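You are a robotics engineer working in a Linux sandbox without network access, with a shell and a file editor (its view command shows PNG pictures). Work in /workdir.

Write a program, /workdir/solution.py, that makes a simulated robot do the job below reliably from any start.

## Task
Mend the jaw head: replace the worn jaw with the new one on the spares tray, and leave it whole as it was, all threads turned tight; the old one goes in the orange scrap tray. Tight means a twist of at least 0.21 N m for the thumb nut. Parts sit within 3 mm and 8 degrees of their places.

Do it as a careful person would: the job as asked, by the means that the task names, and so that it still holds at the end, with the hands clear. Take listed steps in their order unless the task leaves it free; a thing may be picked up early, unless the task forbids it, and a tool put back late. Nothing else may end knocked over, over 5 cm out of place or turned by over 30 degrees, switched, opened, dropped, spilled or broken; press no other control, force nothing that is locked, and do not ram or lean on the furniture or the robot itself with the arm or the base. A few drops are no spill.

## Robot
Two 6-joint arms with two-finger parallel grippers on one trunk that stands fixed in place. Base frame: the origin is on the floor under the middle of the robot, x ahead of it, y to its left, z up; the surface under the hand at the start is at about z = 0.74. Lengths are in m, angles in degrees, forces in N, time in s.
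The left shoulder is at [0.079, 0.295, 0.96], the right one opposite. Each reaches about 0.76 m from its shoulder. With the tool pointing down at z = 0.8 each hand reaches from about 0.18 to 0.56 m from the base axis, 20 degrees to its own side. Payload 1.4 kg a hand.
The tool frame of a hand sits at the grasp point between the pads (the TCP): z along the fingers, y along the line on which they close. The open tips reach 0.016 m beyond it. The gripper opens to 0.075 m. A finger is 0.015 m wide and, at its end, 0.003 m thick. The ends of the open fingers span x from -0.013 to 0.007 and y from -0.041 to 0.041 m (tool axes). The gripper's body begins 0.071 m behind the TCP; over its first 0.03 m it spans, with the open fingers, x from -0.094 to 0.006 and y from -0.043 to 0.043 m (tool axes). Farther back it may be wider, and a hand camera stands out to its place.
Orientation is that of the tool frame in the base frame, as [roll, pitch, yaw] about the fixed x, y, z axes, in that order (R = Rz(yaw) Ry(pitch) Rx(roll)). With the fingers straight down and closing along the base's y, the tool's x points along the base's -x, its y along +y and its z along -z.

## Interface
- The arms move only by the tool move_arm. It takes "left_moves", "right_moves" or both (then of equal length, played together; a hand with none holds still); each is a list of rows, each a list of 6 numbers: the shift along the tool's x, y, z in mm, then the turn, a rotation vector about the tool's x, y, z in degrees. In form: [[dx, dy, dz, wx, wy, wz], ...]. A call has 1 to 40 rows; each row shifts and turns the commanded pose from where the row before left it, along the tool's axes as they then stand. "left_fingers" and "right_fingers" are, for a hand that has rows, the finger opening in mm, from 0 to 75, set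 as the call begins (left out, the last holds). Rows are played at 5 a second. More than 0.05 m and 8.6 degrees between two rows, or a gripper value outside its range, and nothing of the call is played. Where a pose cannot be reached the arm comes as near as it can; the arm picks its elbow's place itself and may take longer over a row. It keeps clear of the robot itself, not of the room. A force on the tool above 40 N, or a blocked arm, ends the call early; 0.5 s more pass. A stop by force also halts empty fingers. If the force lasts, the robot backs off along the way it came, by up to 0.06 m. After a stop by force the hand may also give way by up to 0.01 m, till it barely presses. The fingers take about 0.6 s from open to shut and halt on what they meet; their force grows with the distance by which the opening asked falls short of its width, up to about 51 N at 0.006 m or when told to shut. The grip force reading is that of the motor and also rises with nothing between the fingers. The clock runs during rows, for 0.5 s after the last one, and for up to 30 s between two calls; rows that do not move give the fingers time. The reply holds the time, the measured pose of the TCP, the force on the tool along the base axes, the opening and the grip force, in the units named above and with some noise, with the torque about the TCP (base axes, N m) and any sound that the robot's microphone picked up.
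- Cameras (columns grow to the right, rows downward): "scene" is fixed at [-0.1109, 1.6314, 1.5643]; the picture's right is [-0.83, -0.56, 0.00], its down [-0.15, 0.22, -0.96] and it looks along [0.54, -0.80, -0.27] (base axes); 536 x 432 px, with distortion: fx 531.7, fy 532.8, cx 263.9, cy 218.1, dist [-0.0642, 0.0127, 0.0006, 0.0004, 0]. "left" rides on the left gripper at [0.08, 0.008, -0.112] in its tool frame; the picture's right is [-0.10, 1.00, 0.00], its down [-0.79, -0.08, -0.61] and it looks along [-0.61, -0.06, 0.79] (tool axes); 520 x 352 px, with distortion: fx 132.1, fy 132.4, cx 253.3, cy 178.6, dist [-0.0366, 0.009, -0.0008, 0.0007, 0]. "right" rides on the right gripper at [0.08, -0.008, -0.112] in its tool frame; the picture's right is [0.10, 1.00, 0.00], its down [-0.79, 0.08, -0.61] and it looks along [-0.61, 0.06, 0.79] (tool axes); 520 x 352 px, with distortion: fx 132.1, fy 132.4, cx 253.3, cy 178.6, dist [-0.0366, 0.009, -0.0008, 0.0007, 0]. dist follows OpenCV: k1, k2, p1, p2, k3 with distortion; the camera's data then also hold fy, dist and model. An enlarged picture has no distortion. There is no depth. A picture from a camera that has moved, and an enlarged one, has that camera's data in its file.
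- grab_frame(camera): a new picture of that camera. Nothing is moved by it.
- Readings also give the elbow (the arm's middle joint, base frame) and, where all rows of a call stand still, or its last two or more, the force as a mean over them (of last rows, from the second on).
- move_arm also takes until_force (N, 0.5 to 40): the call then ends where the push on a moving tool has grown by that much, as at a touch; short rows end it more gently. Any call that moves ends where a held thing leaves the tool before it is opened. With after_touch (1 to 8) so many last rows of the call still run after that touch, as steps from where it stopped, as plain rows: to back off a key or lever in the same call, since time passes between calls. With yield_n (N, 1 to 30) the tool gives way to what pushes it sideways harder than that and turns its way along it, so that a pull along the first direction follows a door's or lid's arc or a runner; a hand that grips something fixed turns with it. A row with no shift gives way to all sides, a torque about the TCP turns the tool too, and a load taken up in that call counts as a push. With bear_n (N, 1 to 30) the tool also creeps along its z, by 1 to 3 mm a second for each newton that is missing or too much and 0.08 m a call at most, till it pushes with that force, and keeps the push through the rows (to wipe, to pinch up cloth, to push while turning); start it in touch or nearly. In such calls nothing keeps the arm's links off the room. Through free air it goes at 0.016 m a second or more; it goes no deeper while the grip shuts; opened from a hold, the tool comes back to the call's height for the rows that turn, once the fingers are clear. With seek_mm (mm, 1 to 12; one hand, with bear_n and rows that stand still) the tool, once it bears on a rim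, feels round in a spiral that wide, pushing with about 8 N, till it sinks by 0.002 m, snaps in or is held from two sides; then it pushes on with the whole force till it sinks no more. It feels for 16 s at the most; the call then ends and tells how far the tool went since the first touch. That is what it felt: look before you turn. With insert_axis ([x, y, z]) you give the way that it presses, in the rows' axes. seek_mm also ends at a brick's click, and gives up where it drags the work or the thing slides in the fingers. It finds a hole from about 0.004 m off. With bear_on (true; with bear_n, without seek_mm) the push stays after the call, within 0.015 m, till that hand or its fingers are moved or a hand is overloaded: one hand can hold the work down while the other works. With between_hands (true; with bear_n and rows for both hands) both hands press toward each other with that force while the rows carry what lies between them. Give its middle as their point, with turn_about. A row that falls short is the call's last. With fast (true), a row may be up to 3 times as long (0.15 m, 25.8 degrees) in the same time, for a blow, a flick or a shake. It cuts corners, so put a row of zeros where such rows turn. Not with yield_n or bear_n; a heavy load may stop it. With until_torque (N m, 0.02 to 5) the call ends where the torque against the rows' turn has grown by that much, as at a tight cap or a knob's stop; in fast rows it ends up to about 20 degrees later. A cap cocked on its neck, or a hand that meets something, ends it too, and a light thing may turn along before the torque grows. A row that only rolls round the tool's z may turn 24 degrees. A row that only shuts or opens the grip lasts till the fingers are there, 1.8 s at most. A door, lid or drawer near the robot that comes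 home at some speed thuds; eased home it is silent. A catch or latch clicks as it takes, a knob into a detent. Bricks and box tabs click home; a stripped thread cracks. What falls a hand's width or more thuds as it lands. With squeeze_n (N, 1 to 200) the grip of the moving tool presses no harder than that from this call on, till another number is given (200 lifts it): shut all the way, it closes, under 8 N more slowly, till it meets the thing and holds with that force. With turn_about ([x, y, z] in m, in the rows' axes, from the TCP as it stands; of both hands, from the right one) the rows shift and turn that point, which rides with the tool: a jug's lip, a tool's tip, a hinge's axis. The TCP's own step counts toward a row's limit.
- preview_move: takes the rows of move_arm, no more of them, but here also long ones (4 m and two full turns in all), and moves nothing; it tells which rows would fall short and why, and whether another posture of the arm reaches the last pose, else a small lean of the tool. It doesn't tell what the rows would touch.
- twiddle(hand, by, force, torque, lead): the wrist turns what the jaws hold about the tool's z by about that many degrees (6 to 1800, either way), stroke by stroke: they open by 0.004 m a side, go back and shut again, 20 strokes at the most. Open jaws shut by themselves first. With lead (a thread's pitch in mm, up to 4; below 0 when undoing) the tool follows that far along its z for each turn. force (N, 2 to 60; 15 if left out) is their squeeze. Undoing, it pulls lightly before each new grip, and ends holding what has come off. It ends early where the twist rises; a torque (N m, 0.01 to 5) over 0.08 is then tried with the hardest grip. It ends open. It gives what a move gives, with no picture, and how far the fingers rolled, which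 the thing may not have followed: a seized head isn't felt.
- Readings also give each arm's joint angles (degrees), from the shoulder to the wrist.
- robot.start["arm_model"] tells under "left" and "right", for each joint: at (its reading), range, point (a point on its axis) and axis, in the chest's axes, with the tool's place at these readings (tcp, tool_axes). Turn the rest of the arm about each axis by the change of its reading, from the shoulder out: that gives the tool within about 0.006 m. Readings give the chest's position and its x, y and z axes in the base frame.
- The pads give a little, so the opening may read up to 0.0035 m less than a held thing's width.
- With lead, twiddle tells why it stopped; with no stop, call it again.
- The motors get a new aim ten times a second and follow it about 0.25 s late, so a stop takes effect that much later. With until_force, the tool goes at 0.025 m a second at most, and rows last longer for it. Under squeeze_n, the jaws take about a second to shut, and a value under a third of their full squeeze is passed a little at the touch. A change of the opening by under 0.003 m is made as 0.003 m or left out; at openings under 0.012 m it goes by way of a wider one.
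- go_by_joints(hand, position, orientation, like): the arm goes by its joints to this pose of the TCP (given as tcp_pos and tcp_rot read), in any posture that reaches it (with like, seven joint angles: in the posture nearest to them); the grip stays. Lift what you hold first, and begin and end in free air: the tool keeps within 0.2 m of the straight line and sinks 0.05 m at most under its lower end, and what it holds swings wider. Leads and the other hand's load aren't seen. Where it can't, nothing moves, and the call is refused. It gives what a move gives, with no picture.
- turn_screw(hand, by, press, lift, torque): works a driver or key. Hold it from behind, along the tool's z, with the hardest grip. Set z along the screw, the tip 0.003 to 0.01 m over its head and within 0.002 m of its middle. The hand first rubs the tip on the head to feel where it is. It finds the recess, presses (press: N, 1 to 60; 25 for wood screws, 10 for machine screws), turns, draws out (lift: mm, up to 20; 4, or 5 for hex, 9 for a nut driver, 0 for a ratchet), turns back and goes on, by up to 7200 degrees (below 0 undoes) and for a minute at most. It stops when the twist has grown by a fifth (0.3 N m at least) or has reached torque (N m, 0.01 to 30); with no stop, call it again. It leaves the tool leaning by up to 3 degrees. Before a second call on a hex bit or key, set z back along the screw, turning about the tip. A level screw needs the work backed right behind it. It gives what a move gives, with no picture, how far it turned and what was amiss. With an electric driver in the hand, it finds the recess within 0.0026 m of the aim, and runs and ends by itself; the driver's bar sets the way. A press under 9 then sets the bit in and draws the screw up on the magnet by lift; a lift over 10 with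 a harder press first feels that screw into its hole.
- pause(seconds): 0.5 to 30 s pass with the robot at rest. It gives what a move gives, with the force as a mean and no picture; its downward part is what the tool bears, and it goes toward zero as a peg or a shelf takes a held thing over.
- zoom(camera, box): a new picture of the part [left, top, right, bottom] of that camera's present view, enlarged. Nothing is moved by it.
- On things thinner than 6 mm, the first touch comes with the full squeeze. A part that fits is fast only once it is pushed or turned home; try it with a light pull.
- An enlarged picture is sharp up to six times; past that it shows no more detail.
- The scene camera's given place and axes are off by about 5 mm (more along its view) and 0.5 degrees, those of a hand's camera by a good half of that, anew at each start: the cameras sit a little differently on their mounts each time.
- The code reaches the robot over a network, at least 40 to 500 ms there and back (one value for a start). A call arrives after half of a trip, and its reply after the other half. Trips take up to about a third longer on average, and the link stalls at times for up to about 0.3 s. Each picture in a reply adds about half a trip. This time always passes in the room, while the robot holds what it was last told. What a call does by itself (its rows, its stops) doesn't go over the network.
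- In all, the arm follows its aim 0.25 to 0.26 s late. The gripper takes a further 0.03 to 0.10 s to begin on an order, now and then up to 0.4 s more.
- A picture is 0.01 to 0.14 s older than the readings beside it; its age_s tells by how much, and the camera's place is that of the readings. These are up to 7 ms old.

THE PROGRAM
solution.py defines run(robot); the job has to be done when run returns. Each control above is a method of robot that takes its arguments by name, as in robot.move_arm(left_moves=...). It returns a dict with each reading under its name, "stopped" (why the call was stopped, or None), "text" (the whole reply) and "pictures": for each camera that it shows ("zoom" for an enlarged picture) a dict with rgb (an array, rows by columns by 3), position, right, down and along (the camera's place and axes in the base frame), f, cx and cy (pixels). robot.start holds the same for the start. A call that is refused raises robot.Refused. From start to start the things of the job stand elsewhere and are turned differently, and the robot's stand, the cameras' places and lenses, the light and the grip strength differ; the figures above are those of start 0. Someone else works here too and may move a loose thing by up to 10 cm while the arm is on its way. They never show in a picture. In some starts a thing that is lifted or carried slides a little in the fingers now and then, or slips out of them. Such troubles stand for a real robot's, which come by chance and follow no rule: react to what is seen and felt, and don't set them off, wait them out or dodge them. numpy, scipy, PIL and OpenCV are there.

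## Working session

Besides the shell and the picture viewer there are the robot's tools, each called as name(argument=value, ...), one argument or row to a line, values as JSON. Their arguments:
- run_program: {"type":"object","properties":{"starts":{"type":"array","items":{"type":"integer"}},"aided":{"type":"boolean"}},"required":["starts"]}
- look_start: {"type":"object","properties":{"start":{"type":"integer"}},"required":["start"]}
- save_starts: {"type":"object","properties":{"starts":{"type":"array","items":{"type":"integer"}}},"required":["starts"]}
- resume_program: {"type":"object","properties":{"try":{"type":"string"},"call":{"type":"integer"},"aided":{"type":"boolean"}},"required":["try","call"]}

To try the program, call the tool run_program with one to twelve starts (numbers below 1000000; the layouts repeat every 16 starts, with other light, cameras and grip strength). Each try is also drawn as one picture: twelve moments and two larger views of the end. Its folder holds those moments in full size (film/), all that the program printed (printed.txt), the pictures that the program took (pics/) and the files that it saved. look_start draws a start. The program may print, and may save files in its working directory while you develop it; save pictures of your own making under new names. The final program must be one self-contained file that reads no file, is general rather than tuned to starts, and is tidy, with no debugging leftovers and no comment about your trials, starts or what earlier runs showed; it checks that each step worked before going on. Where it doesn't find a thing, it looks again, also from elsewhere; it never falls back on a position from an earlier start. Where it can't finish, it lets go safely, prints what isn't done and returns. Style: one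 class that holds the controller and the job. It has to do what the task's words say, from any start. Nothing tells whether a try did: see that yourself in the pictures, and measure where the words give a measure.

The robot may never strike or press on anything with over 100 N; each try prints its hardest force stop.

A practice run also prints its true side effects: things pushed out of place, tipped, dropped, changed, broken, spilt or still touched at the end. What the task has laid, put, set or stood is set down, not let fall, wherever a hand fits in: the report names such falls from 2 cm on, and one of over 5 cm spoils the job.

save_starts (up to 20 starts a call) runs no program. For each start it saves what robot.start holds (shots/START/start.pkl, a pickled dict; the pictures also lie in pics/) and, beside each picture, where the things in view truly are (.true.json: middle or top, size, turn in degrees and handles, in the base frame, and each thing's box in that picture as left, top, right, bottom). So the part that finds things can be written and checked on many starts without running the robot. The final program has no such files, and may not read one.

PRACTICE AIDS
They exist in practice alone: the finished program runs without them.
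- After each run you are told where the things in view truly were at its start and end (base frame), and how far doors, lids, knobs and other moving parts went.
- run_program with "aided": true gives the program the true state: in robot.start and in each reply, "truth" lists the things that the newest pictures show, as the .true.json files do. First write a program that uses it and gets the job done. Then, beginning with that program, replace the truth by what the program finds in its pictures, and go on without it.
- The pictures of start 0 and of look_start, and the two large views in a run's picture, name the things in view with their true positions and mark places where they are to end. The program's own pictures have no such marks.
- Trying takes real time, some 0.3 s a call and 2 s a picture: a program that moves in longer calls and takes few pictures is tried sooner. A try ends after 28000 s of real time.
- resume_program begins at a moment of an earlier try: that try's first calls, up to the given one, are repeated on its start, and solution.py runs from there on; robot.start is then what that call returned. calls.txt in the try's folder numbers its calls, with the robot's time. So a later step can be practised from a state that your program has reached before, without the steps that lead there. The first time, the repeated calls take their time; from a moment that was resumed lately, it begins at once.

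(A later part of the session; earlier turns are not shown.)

View /tmp/scenes0.png

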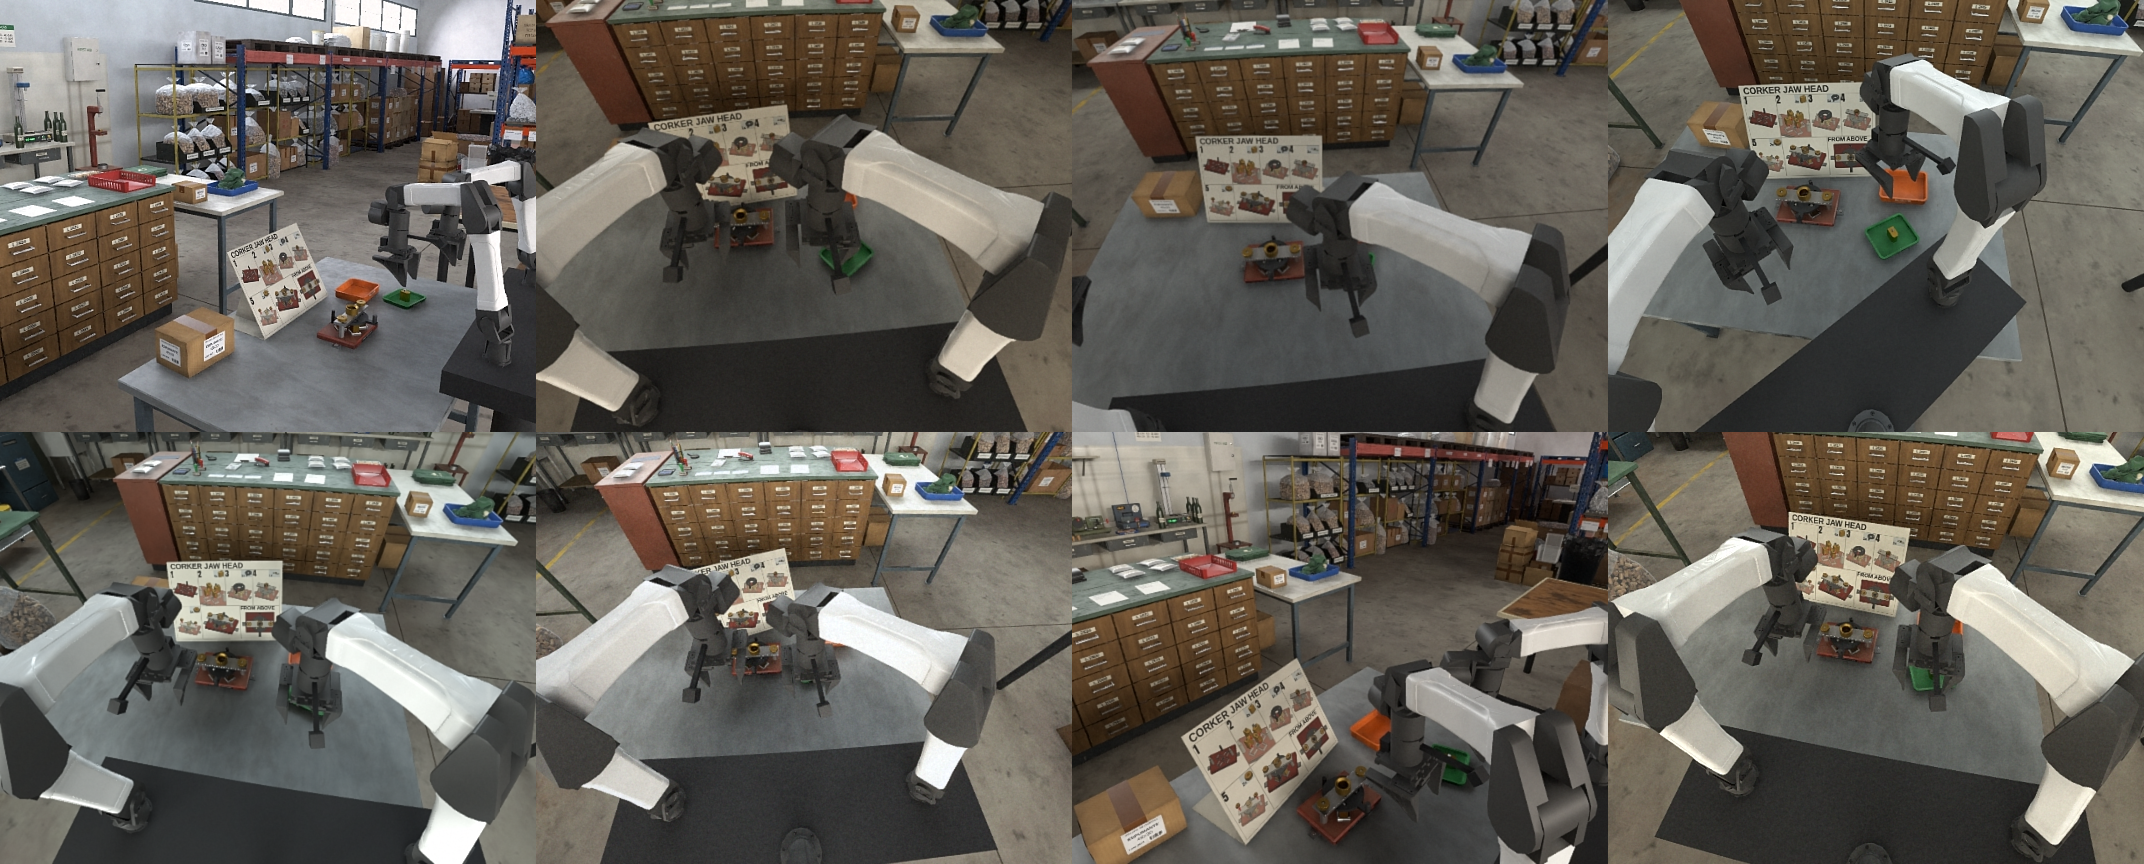

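View /tmp/scenes1.png

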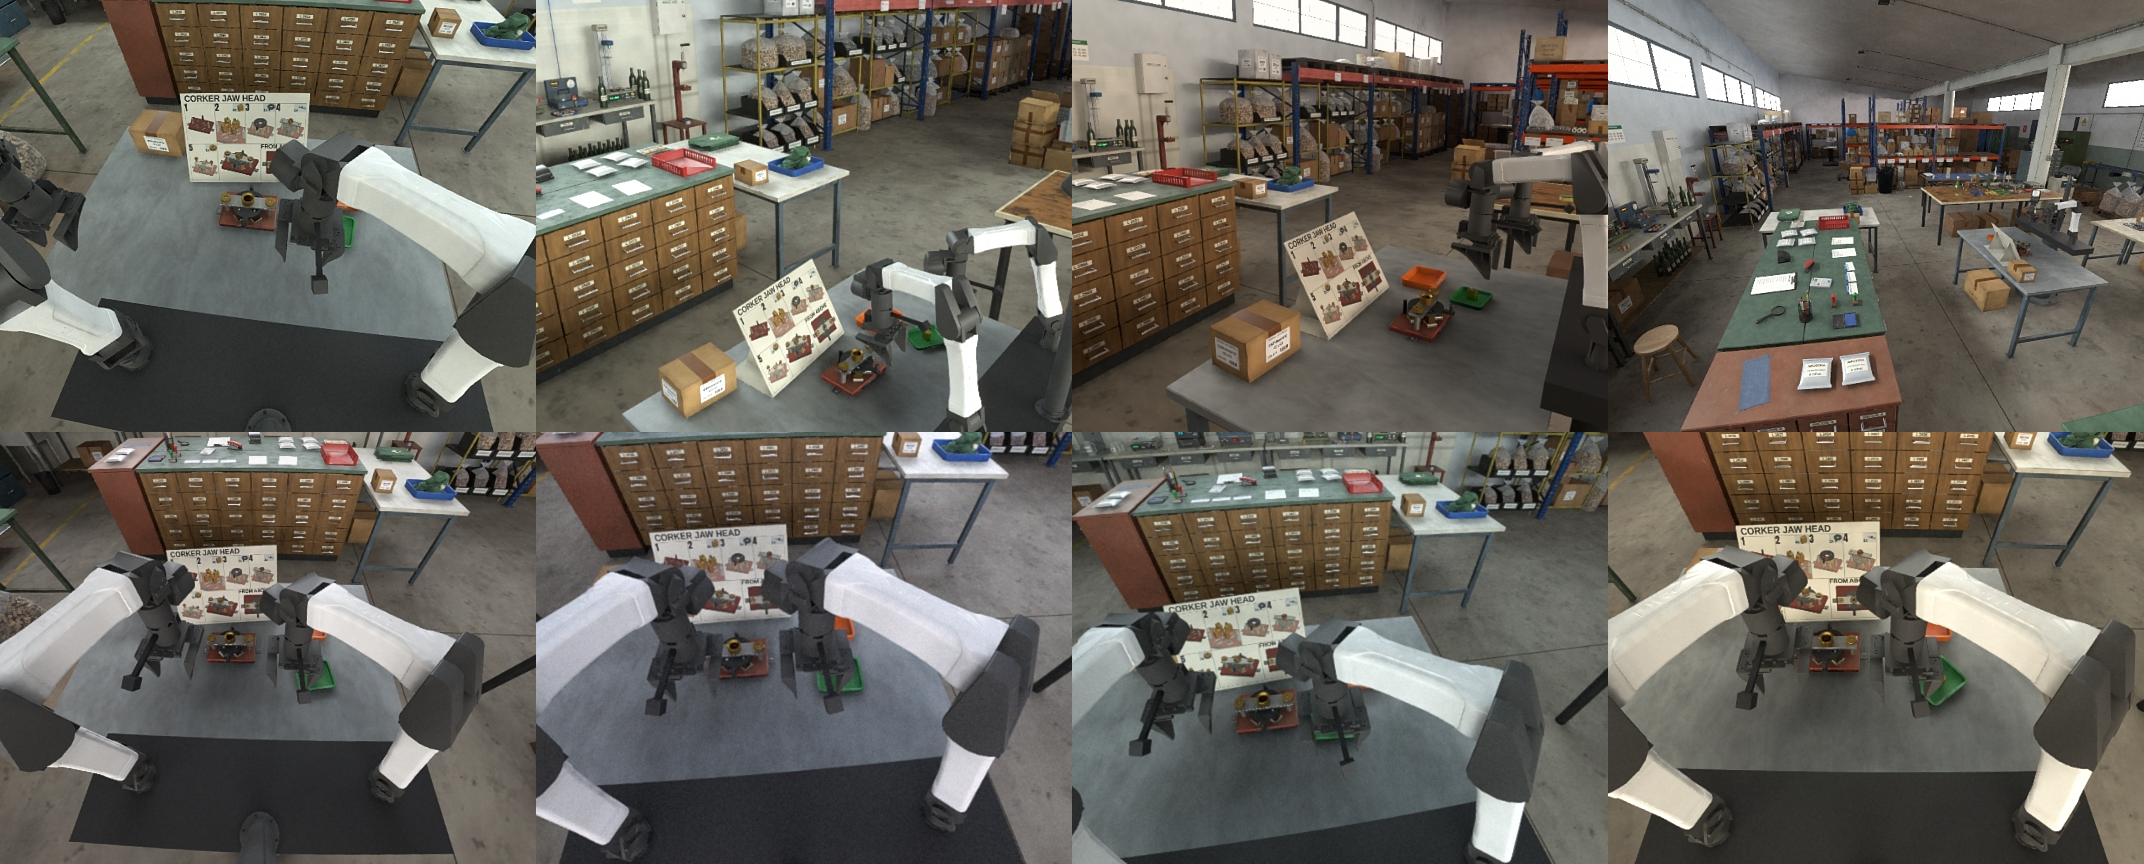

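```bash
mkdir -p /workdir/dev; cd /workdir; cat > dev/base.py <<'EOF'
import numpy as np, cv2, pickle, time
from scipy.spatial.transform import Rotation as Rot
from PIL import Image

def Rm(rpy): return Rot.from_euler('xyz', rpy, degrees=True).as_matrix()
def down(yaw=0., pitch=0.):
    # yaw 0: camera on -x side
    return Rot.from_euler('z', yaw, degrees=True).as_matrix() @ Rot.from_euler('y', pitch, degrees=True).as_matrix() @ np.diag([-1., 1, -1])
def project(pic, P):
    P = np.atleast_2d(P) - pic['position']
    x = P @ pic['right'] / (P @ pic['along']); y = P @ pic['down'] / (P @ pic['along'])
    d = pic.get('dist')
    if d is not None:
        k1, k2, p1, p2, k3 = d; r2 = x*x+y*y; g = 1+k1*r2+k2*r2*r2+k3*r2**3
        x, y = x*g+2*p1*x*y+p2*(r2+2*x*x), y*g+p1*(r2+2*y*y)+2*p2*x*y
    return np.stack([pic['cx']+pic['f']*x, pic['cy']+pic.get('fy', pic['f'])*y], 1)
class B:
    def __init__(s, robot):
        s.r = robot; s.last = robot.start; s.n = 0
        s.cmd = {h: (np.array(s.last[h+'_tcp_pos']), Rm(s.last[h+'_tcp_rot'])) for h in ('left', 'right')}
        s.pics = dict(robot.start.get('pictures', {}))
    def note(s, r):
        if 'left_tcp_pos' in r: s.last = r
        s.pics.update(r.get('pictures') or {})
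        return r
    def pose(s, h): return np.array(s.last[h+'_tcp_pos']), Rm(s.last[h+'_tcp_rot'])
    def rows(s, h, p, R, step=0.03, ang=8, n=None):
        p0, R0 = s.cmd[h]; p = np.array(p, float)
        rv = Rot.from_matrix(R0.T @ R).as_rotvec()
        if n is None: n = max(1, int(np.ceil(max(np.linalg.norm(p-p0)/step, np.degrees(np.linalg.norm(rv))/ang))))
        rows = []; Rc = R0
        for i in range(n):
            rows.append([float(v) for v in list(Rc.T @ (p-p0)/n*1000)+list(np.degrees(rv)/n)])
            Rc = Rc @ Rot.from_rotvec(rv/n).as_matrix()
        return rows
    def go(s, h, p, R, step=0.03, ang=8, still=0, fingers=None, **kw):
        rows = s.rows(h, p, R, step, ang)+[[0]*6]*still
        if fingers is not None: kw[h+'_fingers'] = fingers
        r = s.note(s.r.move_arm(**{h+'_moves': rows}, **kw))
        s.cmd[h] = (np.array(p, float), R)
        s.show(h, 'go')
        return r
    def show(s, h, tag=''):
        r = s.last; p, R = s.pose(h)
        print(tag, h, 't', r['clock'], 'cmd', s.cmd[h][0].round(4), 'err mm', ((p-s.cmd[h][0])*1000).round(1), 'rot err', np.degrees(Rot.from_matrix(R @ s.cmd[h][1].T).as_rotvec()).round(1),
              'F', r[h+'_ft_force'], 'T', r[h+'_ft_torque'], 'gap', r[h+'_finger_gap'], r[h+'_finger_force'], 'stop', r['stopped'])
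    def zoom(s, cam, box, name=None):
        r = s.r.zoom(camera=cam, box=[int(v) for v in box]); z = r['pictures']['zoom']
        s.save(z, name, r); return z
    def save(s, z, name, r=None):
        if name is None: name = 'z%03d' % s.n; s.n += 1
        Image.fromarray(z['rgb']).save(name+'.png')
        pickle.dump(dict(pic=z, last={k: v for k, v in s.last.items() if k not in ('pictures',)}, truth=(r or {}).get('truth')), open(name+'.pkl', 'wb'))
    def zoom_at(s, cam, P, half, name=None):
        pic = s.pics[cam]; u, v = project(pic, np.array(P, float))[0]
        H, W = pic['rgb'].shape[:2]; hv = half*H/W
        u = np.clip(u, half, W-half); v = np.clip(v, hv, H-hv)
        return s.zoom(cam, [u-half, v-hv, u+half, v+hv], name)
EOF
cat dev/base.py > solution.py; cat >> solution.py <<'EOF'
def run(robot):
    b = B(robot)
    print([m for m in dir(robot) if not m.startswith('_')])
    r = b.go('right', [0.25, -0.40, 1.0], down(0))
    print(r['text']); print(r.keys()); print(r['pictures'].keys())
    r = b.note(robot.grab_frame(camera='scene')); print(r['text'], r.keys())
    b.zoom('scene', [170, 85, 320, 195], 'leaf')
    b.zoom('scene', [180, 95, 255, 145], 'leaf1')
    b.zoom('scene', [240, 95, 315, 145], 'leaf2')
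    b.zoom('scene', [180, 135, 255, 190], 'leaf3')
    b.zoom('scene', [240, 135, 315, 190], 'leaf4')
    z = b.zoom('scene', [205, 175, 290, 240], 'head')
    print({k: (v if k != 'rgb' else v.shape) for k, v in z.items()})
    C = np.array([0.525, 0.13, 0.80])
    b.go('left', [0.45, 0.13, 0.95], down(0))
    b.note(robot.grab_frame(camera='left'))
    b.zoom_at('left', C, 60, 'L0')
    b.go('left', [0.50, 0.13, 0.90], down(0))
    b.note(robot.grab_frame(camera='left'))
    b.zoom_at('left', C, 90, 'L1')
    b.go('left', [0.42, 0.13, 0.80], down(0))
    b.note(robot.grab_frame(camera='left'))
    b.zoom_at('left', C, 70, 'L2')
    b.go('left', [0.42, 0.13, 0.95], down(0))
    b.go('left', [0.57, 0.13, 0.89], down(0))
    b.note(robot.grab_frame(camera='left'))
    b.zoom_at('left', C, 90, 'L3')
EOF
```

```text
(no output)
```

run_program(
  starts=[8],
  aided=true,
)

```text
start 8: the program ran to its end; ended at 19 s after 21 calls; force stops 0; side effects: none; picture: runs/003_start8/film.png
truly, at the start (base frame, m): jaw middle [0.504, 0.151, 0.781], turned 135.0 degrees; jaw middle [0.493, -0.149, 0.765], turned -10.0 degrees; cam ring middle [0.508, 0.13, 0.812], turned -90.0 degrees; funnel bridge middle [0.525, 0.13, 0.82], turned -90.0 degrees; thumb nut middle [0.525, 0.2, 0.82], turned -90.0 degrees; thumb nut middle [0.525, 0.06, 0.82], turned -90.0 degrees; worn jaw middle [0.504, 0.109, 0.781], turned -135.0 degrees; orange scrap tray top [0.64, -0.17, 0.744], turned -90.0 degrees; spares tray middle [0.497, -0.149, 0.748], turned -100.0 degrees
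truly, at the end (base frame, m): jaw middle [0.504, 0.151, 0.781], turned 135.0 degrees; jaw middle [0.493, -0.149, 0.765], turned -10.0 degrees; cam ring middle [0.508, 0.13, 0.812], turned -90.0 degrees; funnel bridge middle [0.525, 0.13, 0.82], turned -90.0 degrees; thumb nut middle [0.525, 0.2, 0.82], turned -90.0 degrees; thumb nut middle [0.525, 0.06, 0.82], turned -90.0 degrees; worn jaw middle [0.504, 0.109, 0.781], turned -135.0 degrees; orange scrap tray top [0.64, -0.17, 0.744], turned -90.0 degrees; leaflet middle [0.76, 0.171, 0.873], turned -84.0 degrees; spares tray middle [0.497, -0.149, 0.748], turned -100.0 degrees; scrap tray middle [0.64, -0.17, 0.755], turned -90.0 degrees
.1 cmd [ 0.25 -0.4   1.  ] err mm [-0.9  1.1  1.8] rot err [-0.2  0.2 -0.2] F [0.3, -0.1, -0.9] T [0.0, -0.01, 0.04] gap 0.075 0.0 stop None
clock: 3.1
left_tcp_pos: [0.2307, 0.4944, 0.9927]
left_tcp_rot: [179.0, -0.1, -179.8]
left_ft_force: [-0.9, -1.3, -0.4]
left_ft_torque: [0.02, -0.03, 0.0]
left_finger_gap: 0.075
left_finger_force: 0.1
left_joint angles: [-41.7, 3.3, 0.0, 98.3, 77.8, 90.8, -41.5]
left_elbow: [0.086, 0.324, 1.2241]
right_tcp_pos: [0.2491, -0.3989, 1.0018]
right_tcp_rot: [-179.8, -0.2, 179.8]
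right_ft_force: [0.3, -0.1, -0.9]
right_ft_torque: [0.0, -0.01, 0.04]
right_finger_gap: 0.075
right_finger_force: 0.0
right_joint angles: [-22.8, -3.9, 0.0, 103.4, 80.6, 90.3, -22.6]
right_elbow: [0.062, -0.3011, 1.223]
right joints allow a turn about the tool's z of: [150.0, -100.0]
chest position: [-0.0001, 0.0001, 0.9599]
chest axes: [[1.0, 0.0, 0.0], [0.0, 1.0, 0.0], [0.0, 0.0, 1.0]]
head pan, tilt: [6.9, 57.2]
dict_keys(['stopped', 'text', 'clock', 'left_tcp_pos', 'left_tcp_rot', 'left_ft_force', 'left_ft_torque', 'left_finger_gap', 'left_finger_force', 'left_joint angles', 'left_elbow', 'right_tcp_pos', 'right_tcp_rot', 'right_ft_force', 'right_ft_torque', 'right_finger_gap', 'right_finger_force', 'right_joint angles', 'right_elbow', "right joints allow a turn about the tool's z of", 'chest position', 'chest axes', 'head pan, tilt', 'truth', 'pictures'])
dict_keys([])
taken dict_keys(['stopped', 'text', 'taken', 'truth', 'pictures'])
{'position': array([0.0251, 0.0085, 1.4898]), 'right': array([ 0.1193, -0.9929,  0.    ]), 'down': array([-0.835 , -0.1003, -0.541 ]), 'along': array([ 0.5372,  0.0645, -0.841 ]), 'f': 1668.4, 'cx': 371.8, 'cy': 283.9, 'age_s': 0.081, 'rgb': (434, 536, 3)}
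go left t 10.1 cmd [0.45 0.13 0.95] err mm [-0.3  3.6 -0.3] rot err [-0.4 -0.3 -0.2] F [-2.8, 0.9, -1.6] T [0.05, -0.01, -0.02] gap 0.075 0.1 stop None
go left t 11.9 cmd [0.5  0.13 0.9 ] err mm [-43.1   1.7  40. ] rot err [-0.4 -0.4 -0.1] F [2.9, -1.0, 1.0] T [0.01, 0.03, -0.02] gap 0.075 0.1 stop None
go left t 14.3 cmd [0.42 0.13 0.8 ] err mm [-39.3   0.9  39.3] rot err [-0.4 -0.1 -0. ] F [0.6, -0.6, -0.1] T [-0.01, 0.01, 0.0] gap 0.075 0.0 stop None
go left t 16.8 cmd [0.42 0.13 0.95] err mm [-43.1   2.1  37.3] rot err [-0.4 -0.1 -0. ] F [-1.3, -0.1, -0.8] T [-0.02, -0.03, -0.03] gap 0.075 0.0 stop None
go left t 18.1 cmd [0.57 0.13 0.89] err mm [-135.7    0.8   75.8] rot err [-0.6 -0.8  0.1] F [2.2, -0.2, 0.4] T [-0.02, 0.01, -0.01] gap 0.075 0.1 stop None
```

```bash
cd /workdir; ls -R runs/003_start8; cat runs/003_start8/calls.txt; head -c 1500 runs/003_start8/printed.txt
```

```text
runs/003_start8:
L0.pkl
L0.png
L1.pkl
L1.png
L2.pkl
L2.png
L3.pkl
L3.png
calls.txt
film
film.png
head.pkl
head.png
leaf.pkl
leaf.png
leaf1.pkl
leaf1.png
leaf2.pkl
leaf2.png
leaf3.pkl
leaf3.png
leaf4.pkl
leaf4.png
pics
printed.txt
solution.py

runs/003_start8/film:
00_0s.png
01_0s.png
02_3s.png
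03_3s.png
04_3s.png
05_10s.png
06_10s.png
07_17s.png
08_17s.png
09_17s.png
10_19s.png
11_19s.png

runs/003_start8/pics:
000_left.json
000_left.png
000_right.json
000_right.png
000_scene.json
000_scene.png
002_scene.json
002_scene.png
003_zoom.json
003_zoom.png
004_zoom.json
004_zoom.png
005_zoom.json
005_zoom.png
006_zoom.json
006_zoom.png
007_zoom.json
007_zoom.png
008_zoom.json
008_zoom.png
011_left.json
011_left.png
012_zoom.json
012_zoom.png
014_left.json
014_left.png
015_zoom.json
015_zoom.png
017_left.json
017_left.png
018_zoom.json
018_zoom.png
022_left.json
022_left.png
023_zoom.json
023_zoom.png
1 3.1 s move_arm
2 3.3 s grab_frame
3 3.6 s zoom
4 4.0 s zoom
5 4.5 s zoom
6 5.0 s zoom
7 5.5 s zoom
8 6.0 s zoom
9 10.1 s move_arm
10 10.3 s grab_frame
11 10.7 s zoom
12 11.9 s move_arm
13 12.1 s grab_frame
14 12.3 s zoom
15 14.3 s move_arm
16 14.5 s grab_frame
17 14.8 s zoom
18 16.8 s move_arm
19 18.1 s move_arm
20 18.3 s grab_frame
21 18.6 s zoom
['Refused', 'start']
go right t 3.1 cmd [ 0.25 -0.4   1.  ] err mm [-0.9  1.1  1.8] rot err [-0.2  0.2 -0.2] F [0.3, -0.1, -0.9] T [0.0, -0.01, 0.04] gap 0.075 0.0 stop None
clock: 3.1
left_tcp_pos: [0.2307, 0.4944, 0.9927]
left_tcp_rot: [179.0, -0.1, -179.8]
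left_ft_force: [-0.9, -1.3, -0.4]
left_ft_torque: [0.02, -0.03, 0.0]
left_finger_gap: 0.075
left_finger_force: 0.1
left_joint angles: [-41.7, 3.3, 0.0, 98.3, 77.8, 90.8, -41.5]
left_elbow: [0.086, 0.324, 1.2241]
right_tcp_pos: [0.2491, -0.3989, 1.0018]
right_tcp_rot: [-179.8, -0.2, 179.8]
right_ft_force: [0.3, -0.1, -0.9]
right_ft_torque: [0.0, -0.01, 0.04]
right_finger_gap: 0.075
right_finger_force: 0.0
right_joint angles: [-22.8, -3.9, 0.0, 103.4, 80.6, 90.3, -22.6]
right_elbow: [0.062, -0.3011, 1.223]
right joints allow a turn about the tool's z of: [150.0, -100.0]
chest position: [-0.0001, 0.0001, 0.9599]
chest axes: [[1.0, 0.0, 0.0], [0.0, 1.0, 0.0], [0.0, 0.0, 1.0]]
head pan, tilt: [6.9, 57.2]
dict_keys(['stopped', 'text', 'clock', 'left_tcp_pos', 'left_tcp_rot', 'left_ft_force', 'left_ft_torque', 'left_finger_gap', 'left_finger_force', 'left_joint angles', 'left_elbow', 'right_tcp_pos', 'right_tcp_rot', 'right_ft_force', 'right_ft_torque', 'right_finger_gap', 'right_finger_force', 'right_joint angles', 'right_elbow', "right joints allow a turn about the tool's z of", 'chest position', 'chest axes', 'head pan, tilt', 'truth', 'pictures'])
dict_keys([])
taken dict_keys(['stopped', 'text', 'taken', 'truth', 'pictures
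```

View /workdir/runs/003_start8/film.png

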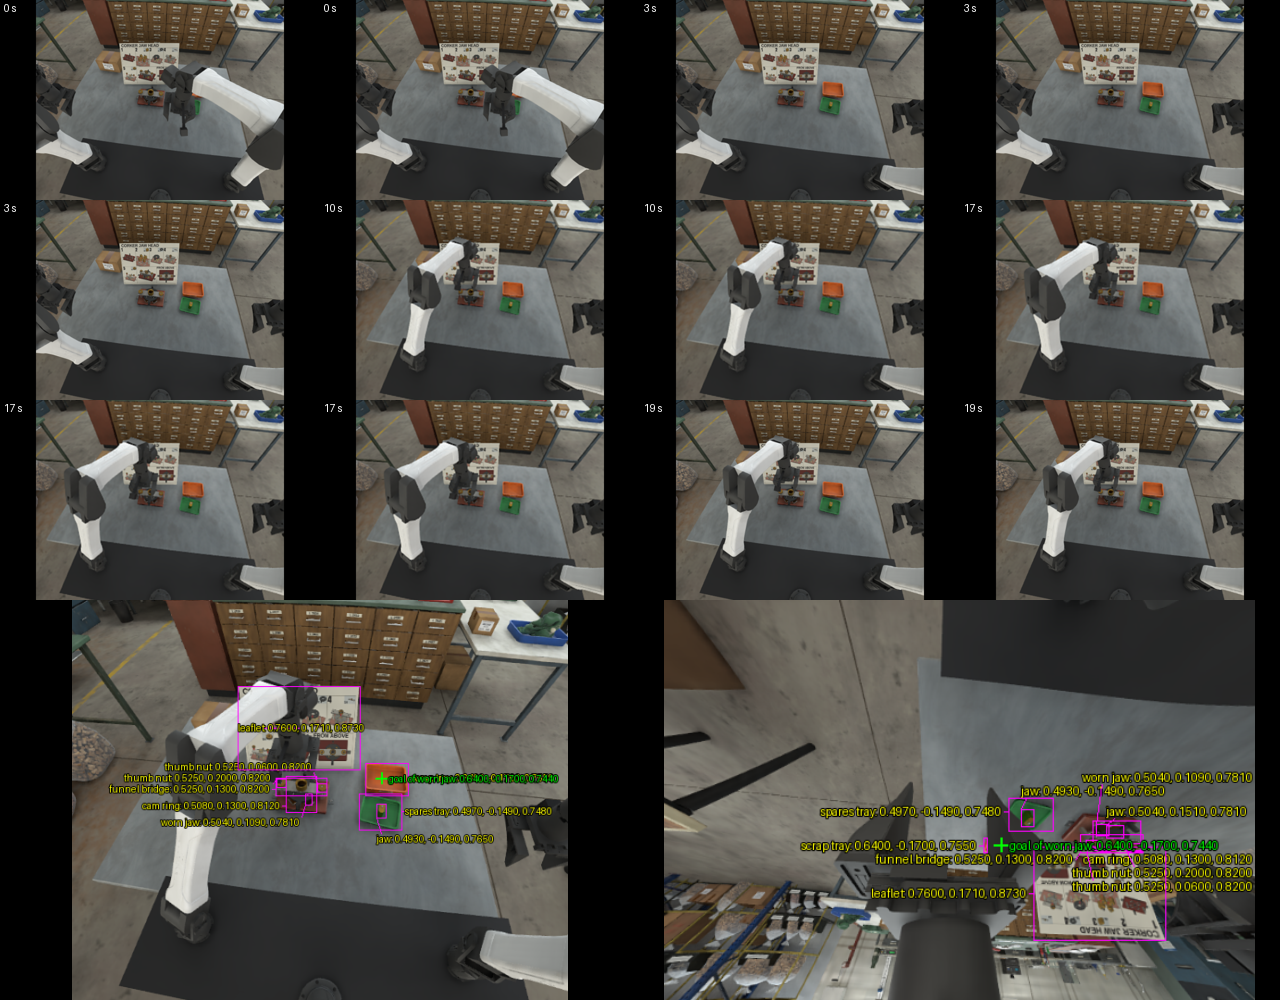

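```bash
cd /workdir/runs/003_start8; python3 -c "
import pickle
for n in ['L1','L3']:
    d=pickle.load(open(n+'.pkl','rb')); print(d['last']['text']); print()
from PIL import Image
ims=[Image.open(n+'.png') for n in ['leaf1','leaf2','leaf3','leaf4']]
print([i.size for i in ims])
W=Image.new('RGB',(536*2,434*2))
for j in range(4): W.paste(ims[j],((j%2)*536,(j//2)*434))
W.resize((1608,1302),Image.LANCZOS).save('/tmp/a.png')
ims=[Image.open(n+'.png') for n in ['head','L0','L1','L2','L3']]
W=Image.new('RGB',(536*3,434*2))
for j in range(5): W.paste(ims[j],((j%3)*536,(j//3)*434))
W.save('/tmp/b.png')
"
```

```text
clock: 11.9
left_tcp_pos: [0.4569, 0.1317, 0.94]
left_tcp_rot: [-179.6, 0.4, 179.9]
left_ft_force: [2.9, -1.0, 1.0]
left_ft_torque: [0.01, 0.03, -0.02]
left_finger_gap: 0.075
left_finger_force: 0.1
left_joint angles: [20.8, 50.3, 0.0, 41.6, 87.7, 89.8, 20.8]
left_elbow: [0.269, 0.2209, 1.129]
left hand out of reach, approached as far as the arm can: row 1 (row 1: joint 4 at its end (1 is at the shoulder); short by 0.011 m and 0.0 degrees)
right_tcp_pos: [0.2491, -0.3994, 1.0021]
right_tcp_rot: [-179.7, -0.2, 179.8]
right_ft_force: [-1.0, -1.4, 0.0]
right_ft_torque: [-0.03, 0.01, -0.02]
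right_finger_gap: 0.075
right_finger_force: 0.0
right_joint angles: [-22.9, -3.9, 0.0, 103.4, 80.5, 90.3, -22.8]
right_elbow: [0.062, -0.3011, 1.223]
left joints allow a turn about the tool's z of: [140.0, -100.0]
chest position: [-0.0001, 0.0001, 0.9599]
chest axes: [[1.0, 0.0, 0.0], [0.0, 1.0, 0.0], [0.0, 0.0, 1.0]]
head pan, tilt: [6.9, 57.2]

clock: 18.1
left_tcp_pos: [0.4343, 0.1308, 0.9658]
left_tcp_rot: [-179.4, 0.8, -179.9]
left_ft_force: [2.2, -0.2, 0.4]
left_ft_torque: [-0.02, 0.01, -0.01]
left_finger_gap: 0.075
left_finger_force: 0.1
left_joint angles: [21.9, 43.2, 0.0, 48.1, 87.8, 89.7, 22.0]
left_elbow: [0.2461, 0.2249, 1.1518]
left hand out of reach, approached as far as the arm can: row 3 (row 3: joint 4 at its end (1 is at the shoulder); short by 0.019 m and 0.0 degrees)
right_tcp_pos: [0.2491, -0.3994, 1.0021]
right_tcp_rot: [-179.7, -0.1, 179.8]
right_ft_force: [-0.5, 0.4, 0.2]
right_ft_torque: [0.0, -0.02, -0.01]
right_finger_gap: 0.075
right_finger_force: 0.0
right_joint angles: [-23.0, -3.9, 0.0, 103.4, 80.5, 90.3, -22.8]
right_elbow: [0.062, -0.3011, 1.223]
left joints allow a turn about the tool's z of: [140.0, -90.0]
chest position: [-0.0001, 0.0001, 0.9599]
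chest axes: [[1.0, 0.0, 0.0], [0.0, 1.0, 0.0], [0.0, 0.0, 1.0]]
head pan, tilt: [6.9, 57.2]

[(536, 434), (536, 434), (536, 434), (536, 434)]
```

View /tmp/a.png

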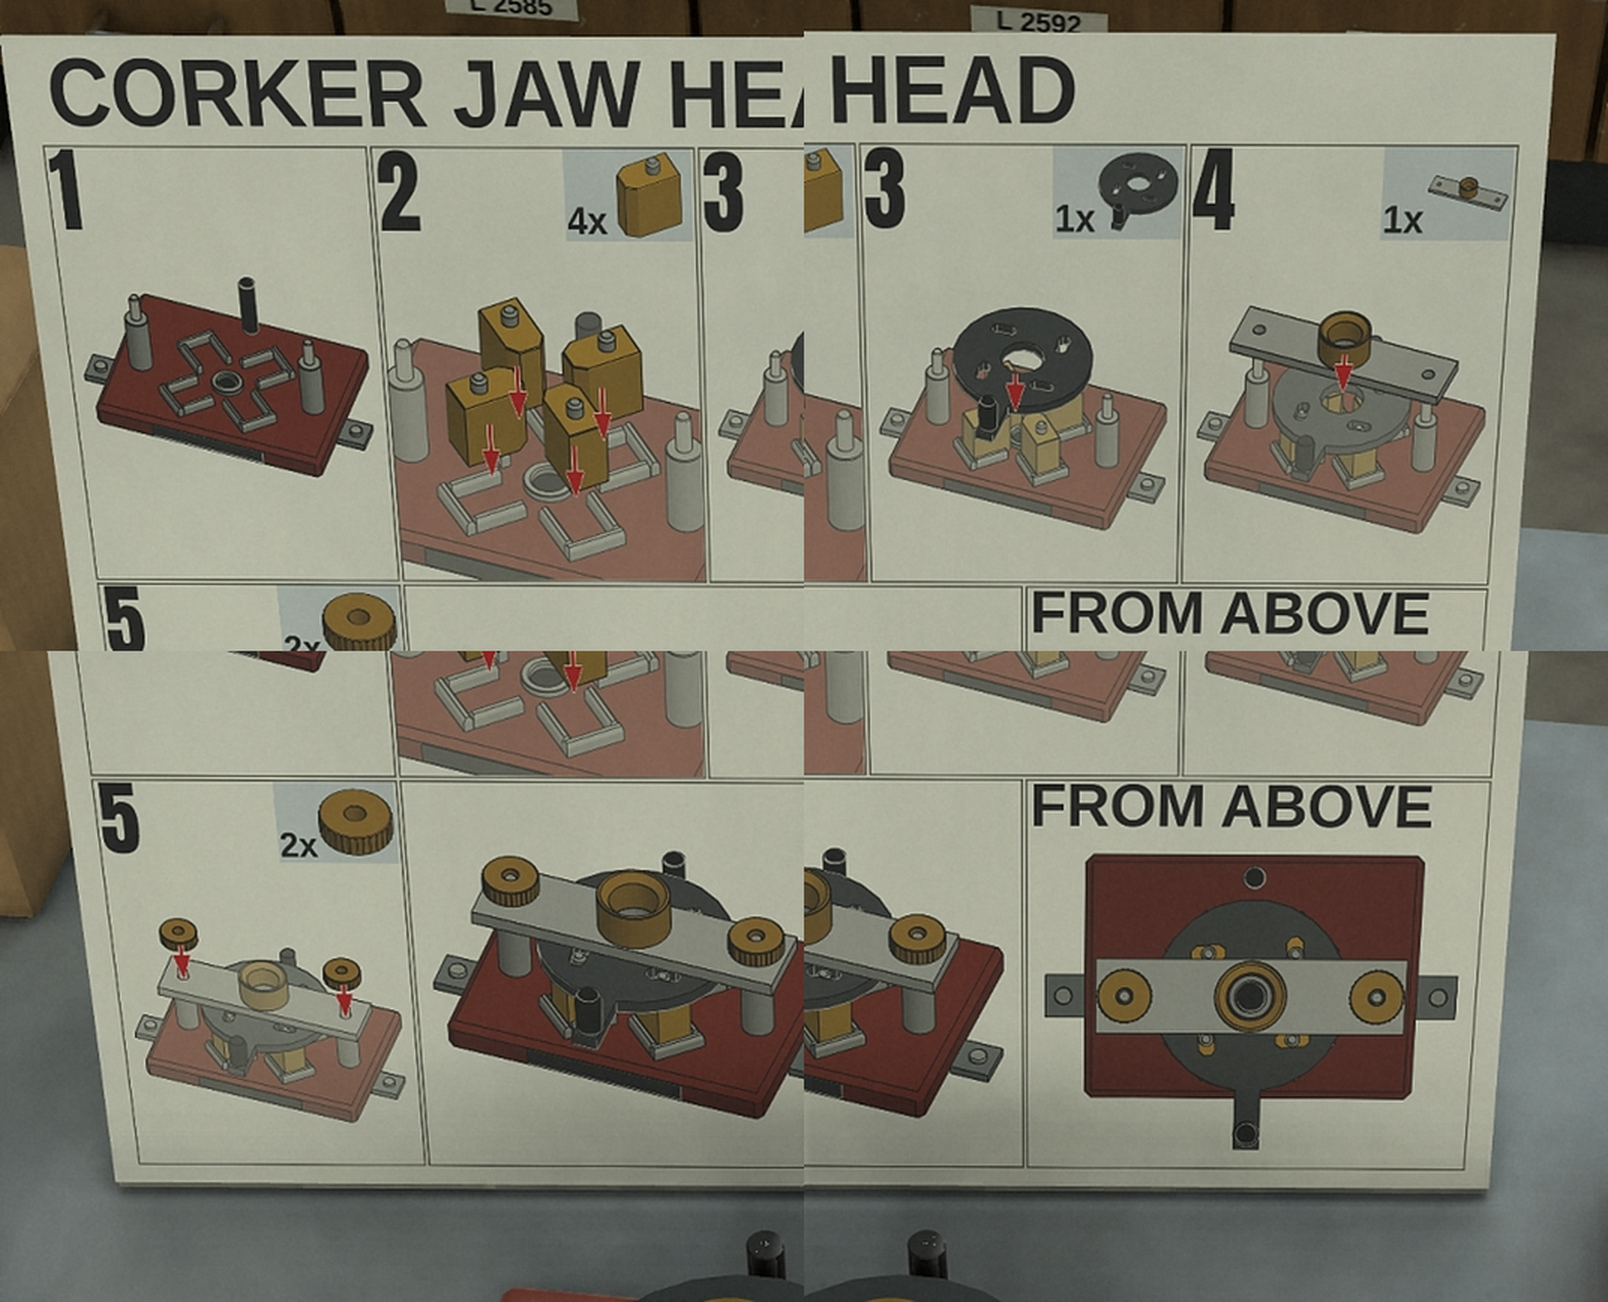

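View /tmp/b.png

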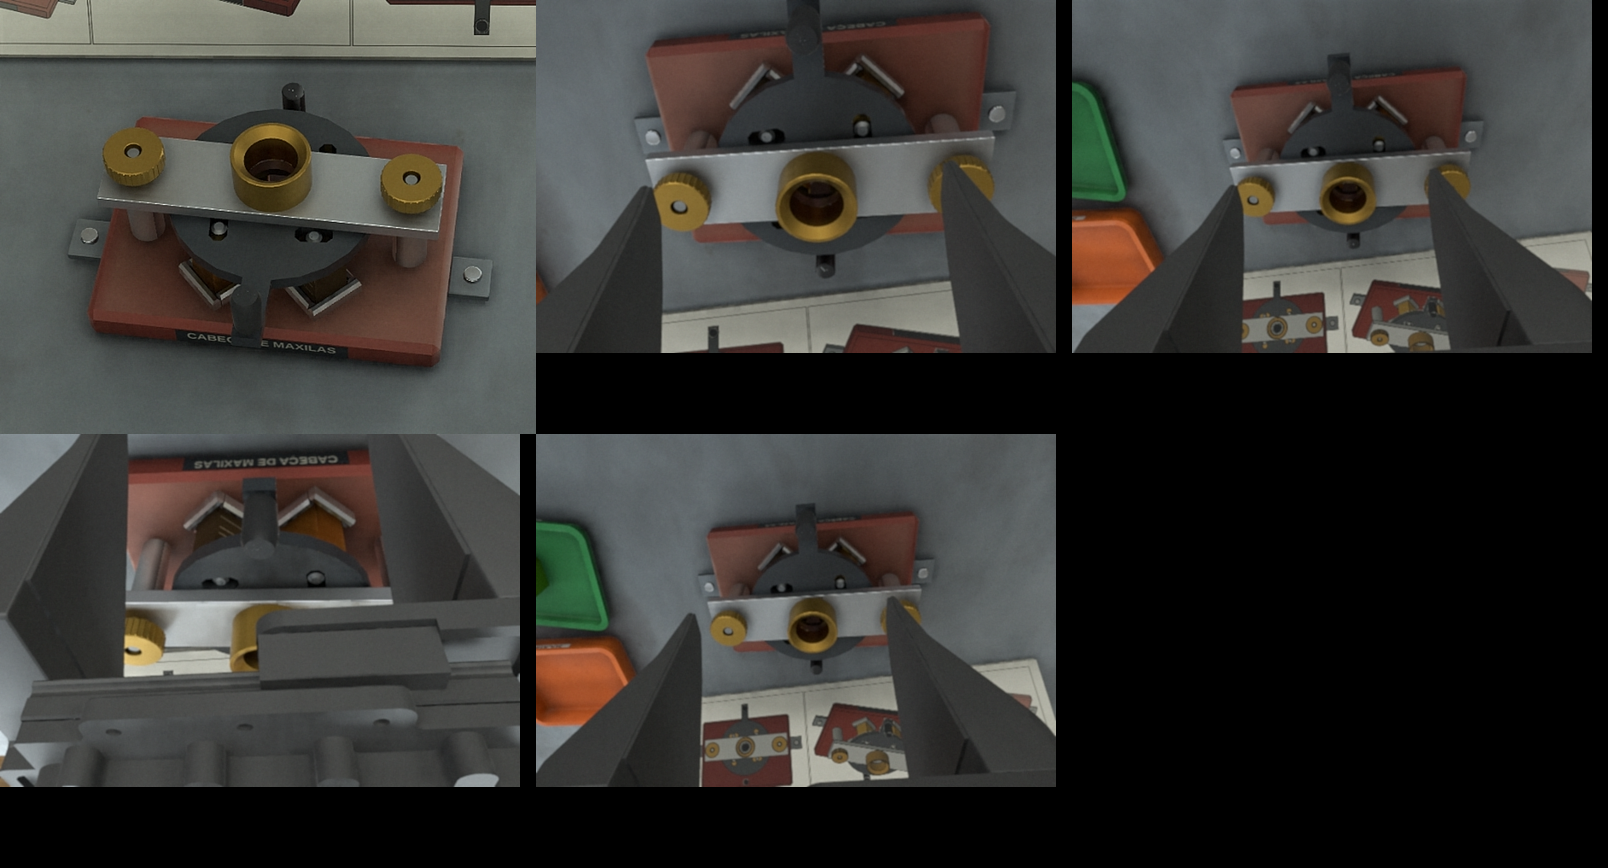

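```bash
cd /workdir; cat > dev/kin.py <<'EOF'
import numpy as np, pickle
from scipy.spatial.transform import Rotation as Rot
class Kin:
    def __init__(s, m, chest):
        idx=[0,1,3,4,5,6]
        s.at=np.array(m['at'])[idx]; s.rng=np.array(m['range'])[idx]; s.pt=np.array(m['point'])[idx]+chest
        s.ax=np.array(m['axis'])[idx]; s.ax/=np.linalg.norm(s.ax,axis=1)[:,None]
        s.tcp=np.array(m['tcp'])+chest; s.R=Rot.from_matrix(np.array(m['tool_axes']).T).as_matrix()
    def fk(s,q):
        R=np.eye(3); t=np.zeros(3); A=[];P=[]
        for i in range(6):
            A.append(R@s.ax[i]); P.append(R@s.pt[i]+t)
            Ri=Rot.from_rotvec(s.ax[i]*np.radians(q[i]-s.at[i])).as_matrix()
            t=t+R@(s.pt[i]-Ri@s.pt[i]); R=R@Ri
        p=R@s.tcp+t; A=np.array(A);P=np.array(P)
        J=np.vstack([np.cross(A,p-P).T,A.T])
        return p,R@s.R,J
    def ik(s,p,R,q0=None):
        q=np.array(s.at if q0 is None else q0,float)
        for it in range(60):
            pp,RR,J=s.fk(q)
            e=np.r_[p-pp,0.2*Rot.from_matrix(R@RR.T).as_rotvec()]
            if np.linalg.norm(e)<1e-5: break
            J=J.copy(); J[3:]*=0.2
            dq=np.degrees(np.linalg.solve(J.T@J+1e-5*np.eye(6),J.T@e))
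            q+=dq*min(1,15/np.abs(dq).max())
        return q,np.linalg.norm(e)
EOF
cat > /tmp/t.py <<'EOF'
import sys; sys.path.insert(0,'dev')
from kin import *; from base import *
d=pickle.load(open('shots/0/start.pkl','rb'))
k=Kin(d['arm_model']['left'],np.array([0,0,0.96]))
np.set_printoptions(precision=3,suppress=True,linewidth=150)
print(k.fk([20.8,50.3,41.6,87.7,89.8,20.8])[:2])
for pitch in [0,-5,-10,-15,-20,-30,-45]:
  out=[]
  for z in [0.76,0.79,0.82,0.85,0.88,0.92,0.96,1.0]:
    best=0; q=None
    for r in np.arange(0.3,0.8,0.005):
        q,e=k.ik(np.array([0.06+r,0.3,z]),down(0,pitch),q)
        if e<1e-4 and (q>k.rng[:,0]).all() and (q<k.rng[:,1]).all(): best=r; qb=q
    out.append(round(float(best),3))
  print(pitch,out,qb)
for s in range(16):
    d=pickle.load(open(f'shots/{s}/start.pkl','rb'))
    print(s,d['arm_model']['left']['point'][0],d['arm_model']['right']['point'][0],d['arm_model']['left']['range'][4],d['pictures']['left']['cx'],d['pictures']['left']['cy'],d['pictures']['right']['f'],d['pictures']['left']['dist'],d['pictures']['scene']['f'])
EOF
python3 /tmp/t.py
```

```text
(array([0.457, 0.132, 0.94 ]), array([[-1.   ,  0.   ,  0.005],
       [ 0.   ,  1.   , -0.006],
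       [-0.005, -0.006, -1.   ]]))
0 [0.49, 0.485, 0.48, 0.47, 0.46, 0.44, 0.405, 0.35] [-0.005 28.617 64.043 87.339 89.999 -0.001]
-5 [0.51, 0.505, 0.5, 0.495, 0.485, 0.465, 0.44, 0.395] [-0.005 36.082 51.599 87.319 89.999 -0.001]
-10 [0.53, 0.525, 0.52, 0.515, 0.505, 0.49, 0.465, 0.435] [-0.005 43.633 38.44  87.926 89.999 -0.001]
-15 [0.55, 0.55, 0.545, 0.535, 0.525, 0.51, 0.49, 0.465] [-0.005 48.397 29.961 86.642 89.999 -0.001]
-20 [0.575, 0.57, 0.565, 0.56, 0.55, 0.535, 0.515, 0.49] [-0.005 50.371 26.911 82.717 89.999 -0.001]
-30 [0.615, 0.61, 0.61, 0.6, 0.595, 0.58, 0.56, 0.54] [-0.005 53.728 23.191 73.08  89.999 -0.001]
-45 [0.675, 0.67, 0.67, 0.665, 0.66, 0.645, 0.63, 0.615] [-0.005 60.116 17.925 56.958 89.999 -0.002]
0 [0.06, 0.3, -0.0409] [0.06, -0.3, -0.0409] [-88.0, 88.0] 253.3 178.6 132.1 [-0.037  0.009 -0.001  0.001  0.   ] 531.7
1 [0.06, 0.3, -0.0409] [0.06, -0.3, -0.0409] [-88.0, 88.0] 253.3 178.6 132.1 [-0.037  0.009 -0.001  0.001  0.   ] 274.3
2 [0.06, 0.3, -0.0409] [0.06, -0.3, -0.0409] [-88.0, 88.0] 253.3 178.6 132.1 [-0.037  0.009 -0.001  0.001  0.   ] 275.4
3 [0.06, 0.3, -0.0409] [0.06, -0.3, -0.0409] [-88.0, 88.0] 253.3 178.6 132.1 [-0.037  0.009 -0.001  0.001  0.   ] 278.2
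4 [0.06, 0.3, -0.0409] [0.06, -0.3, -0.0409] [-88.0, 88.0] 253.3 178.6 132.1 [-0.037  0.009 -0.001  0.001  0.   ] 252.6
5 [0.06, 0.3, -0.0409] [0.06, -0.3, -0.0409] [-88.0, 88.0] 253.3 178.6 132.1 [-0.037  0.009 -0.001  0.001  0.   ] 231.0
6 [0.06, 0.3, -0.0409] [0.06, -0.3, -0.0409] [-88.0, 88.0] 253.3 178.6 132.1 [-0.037  0.009 -0.001  0.001  0.   ] 360.7
7 [0.06, 0.3, -0.0409] [0.06, -0.3, -0.0409] [-88.0, 88.0] 253.3 178.6 132.1 [-0.037  0.009 -0.001  0.001  0.   ] 269.7
8 [0.06, 0.3, -0.0409] [0.06, -0.3, -0.0409] [-88.0, 88.0] 253.3 178.6 132.1 [-0.037  0.009 -0.001  0.001  0.   ] 265.6
9 [0.06, 0.3, -0.0409] [0.06, -0.3, -0.0409] [-88.0, 88.0] 253.3 178.6 132.1 [-0.037  0.009 -0.001  0.001  0.   ] 528.5
10 [0.06, 0.3, -0.0409] [0.06, -0.3, -0.0409] [-88.0, 88.0] 253.3 178.6 132.1 [-0.037  0.009 -0.001  0.001  0.   ] 440.6
11 [0.06, 0.3, -0.0409] [0.06, -0.3, -0.0409] [-88.0, 88.0] 253.3 178.6 132.1 [-0.037  0.009 -0.001  0.001  0.   ] 257.0
12 [0.06, 0.3, -0.0409] [0.06, -0.3, -0.0409] [-88.0, 88.0] 253.3 178.6 132.1 [-0.037  0.009 -0.001  0.001  0.   ] 226.8
13 [0.06, 0.3, -0.0409] [0.06, -0.3, -0.0409] [-88.0, 88.0] 253.3 178.6 132.1 [-0.037  0.009 -0.001  0.001  0.   ] 286.5
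14 [0.06, 0.3, -0.0409] [0.06, -0.3, -0.0409] [-88.0, 88.0] 253.3 178.6 132.1 [-0.037  0.009 -0.001  0.001  0.   ] 279.4
15 [0.06, 0.3, -0.0409] [0.06, -0.3, -0.0409] [-88.0, 88.0] 253.3 178.6 132.1 [-0.037  0.009 -0.001  0.001  0.   ] 296.7
```

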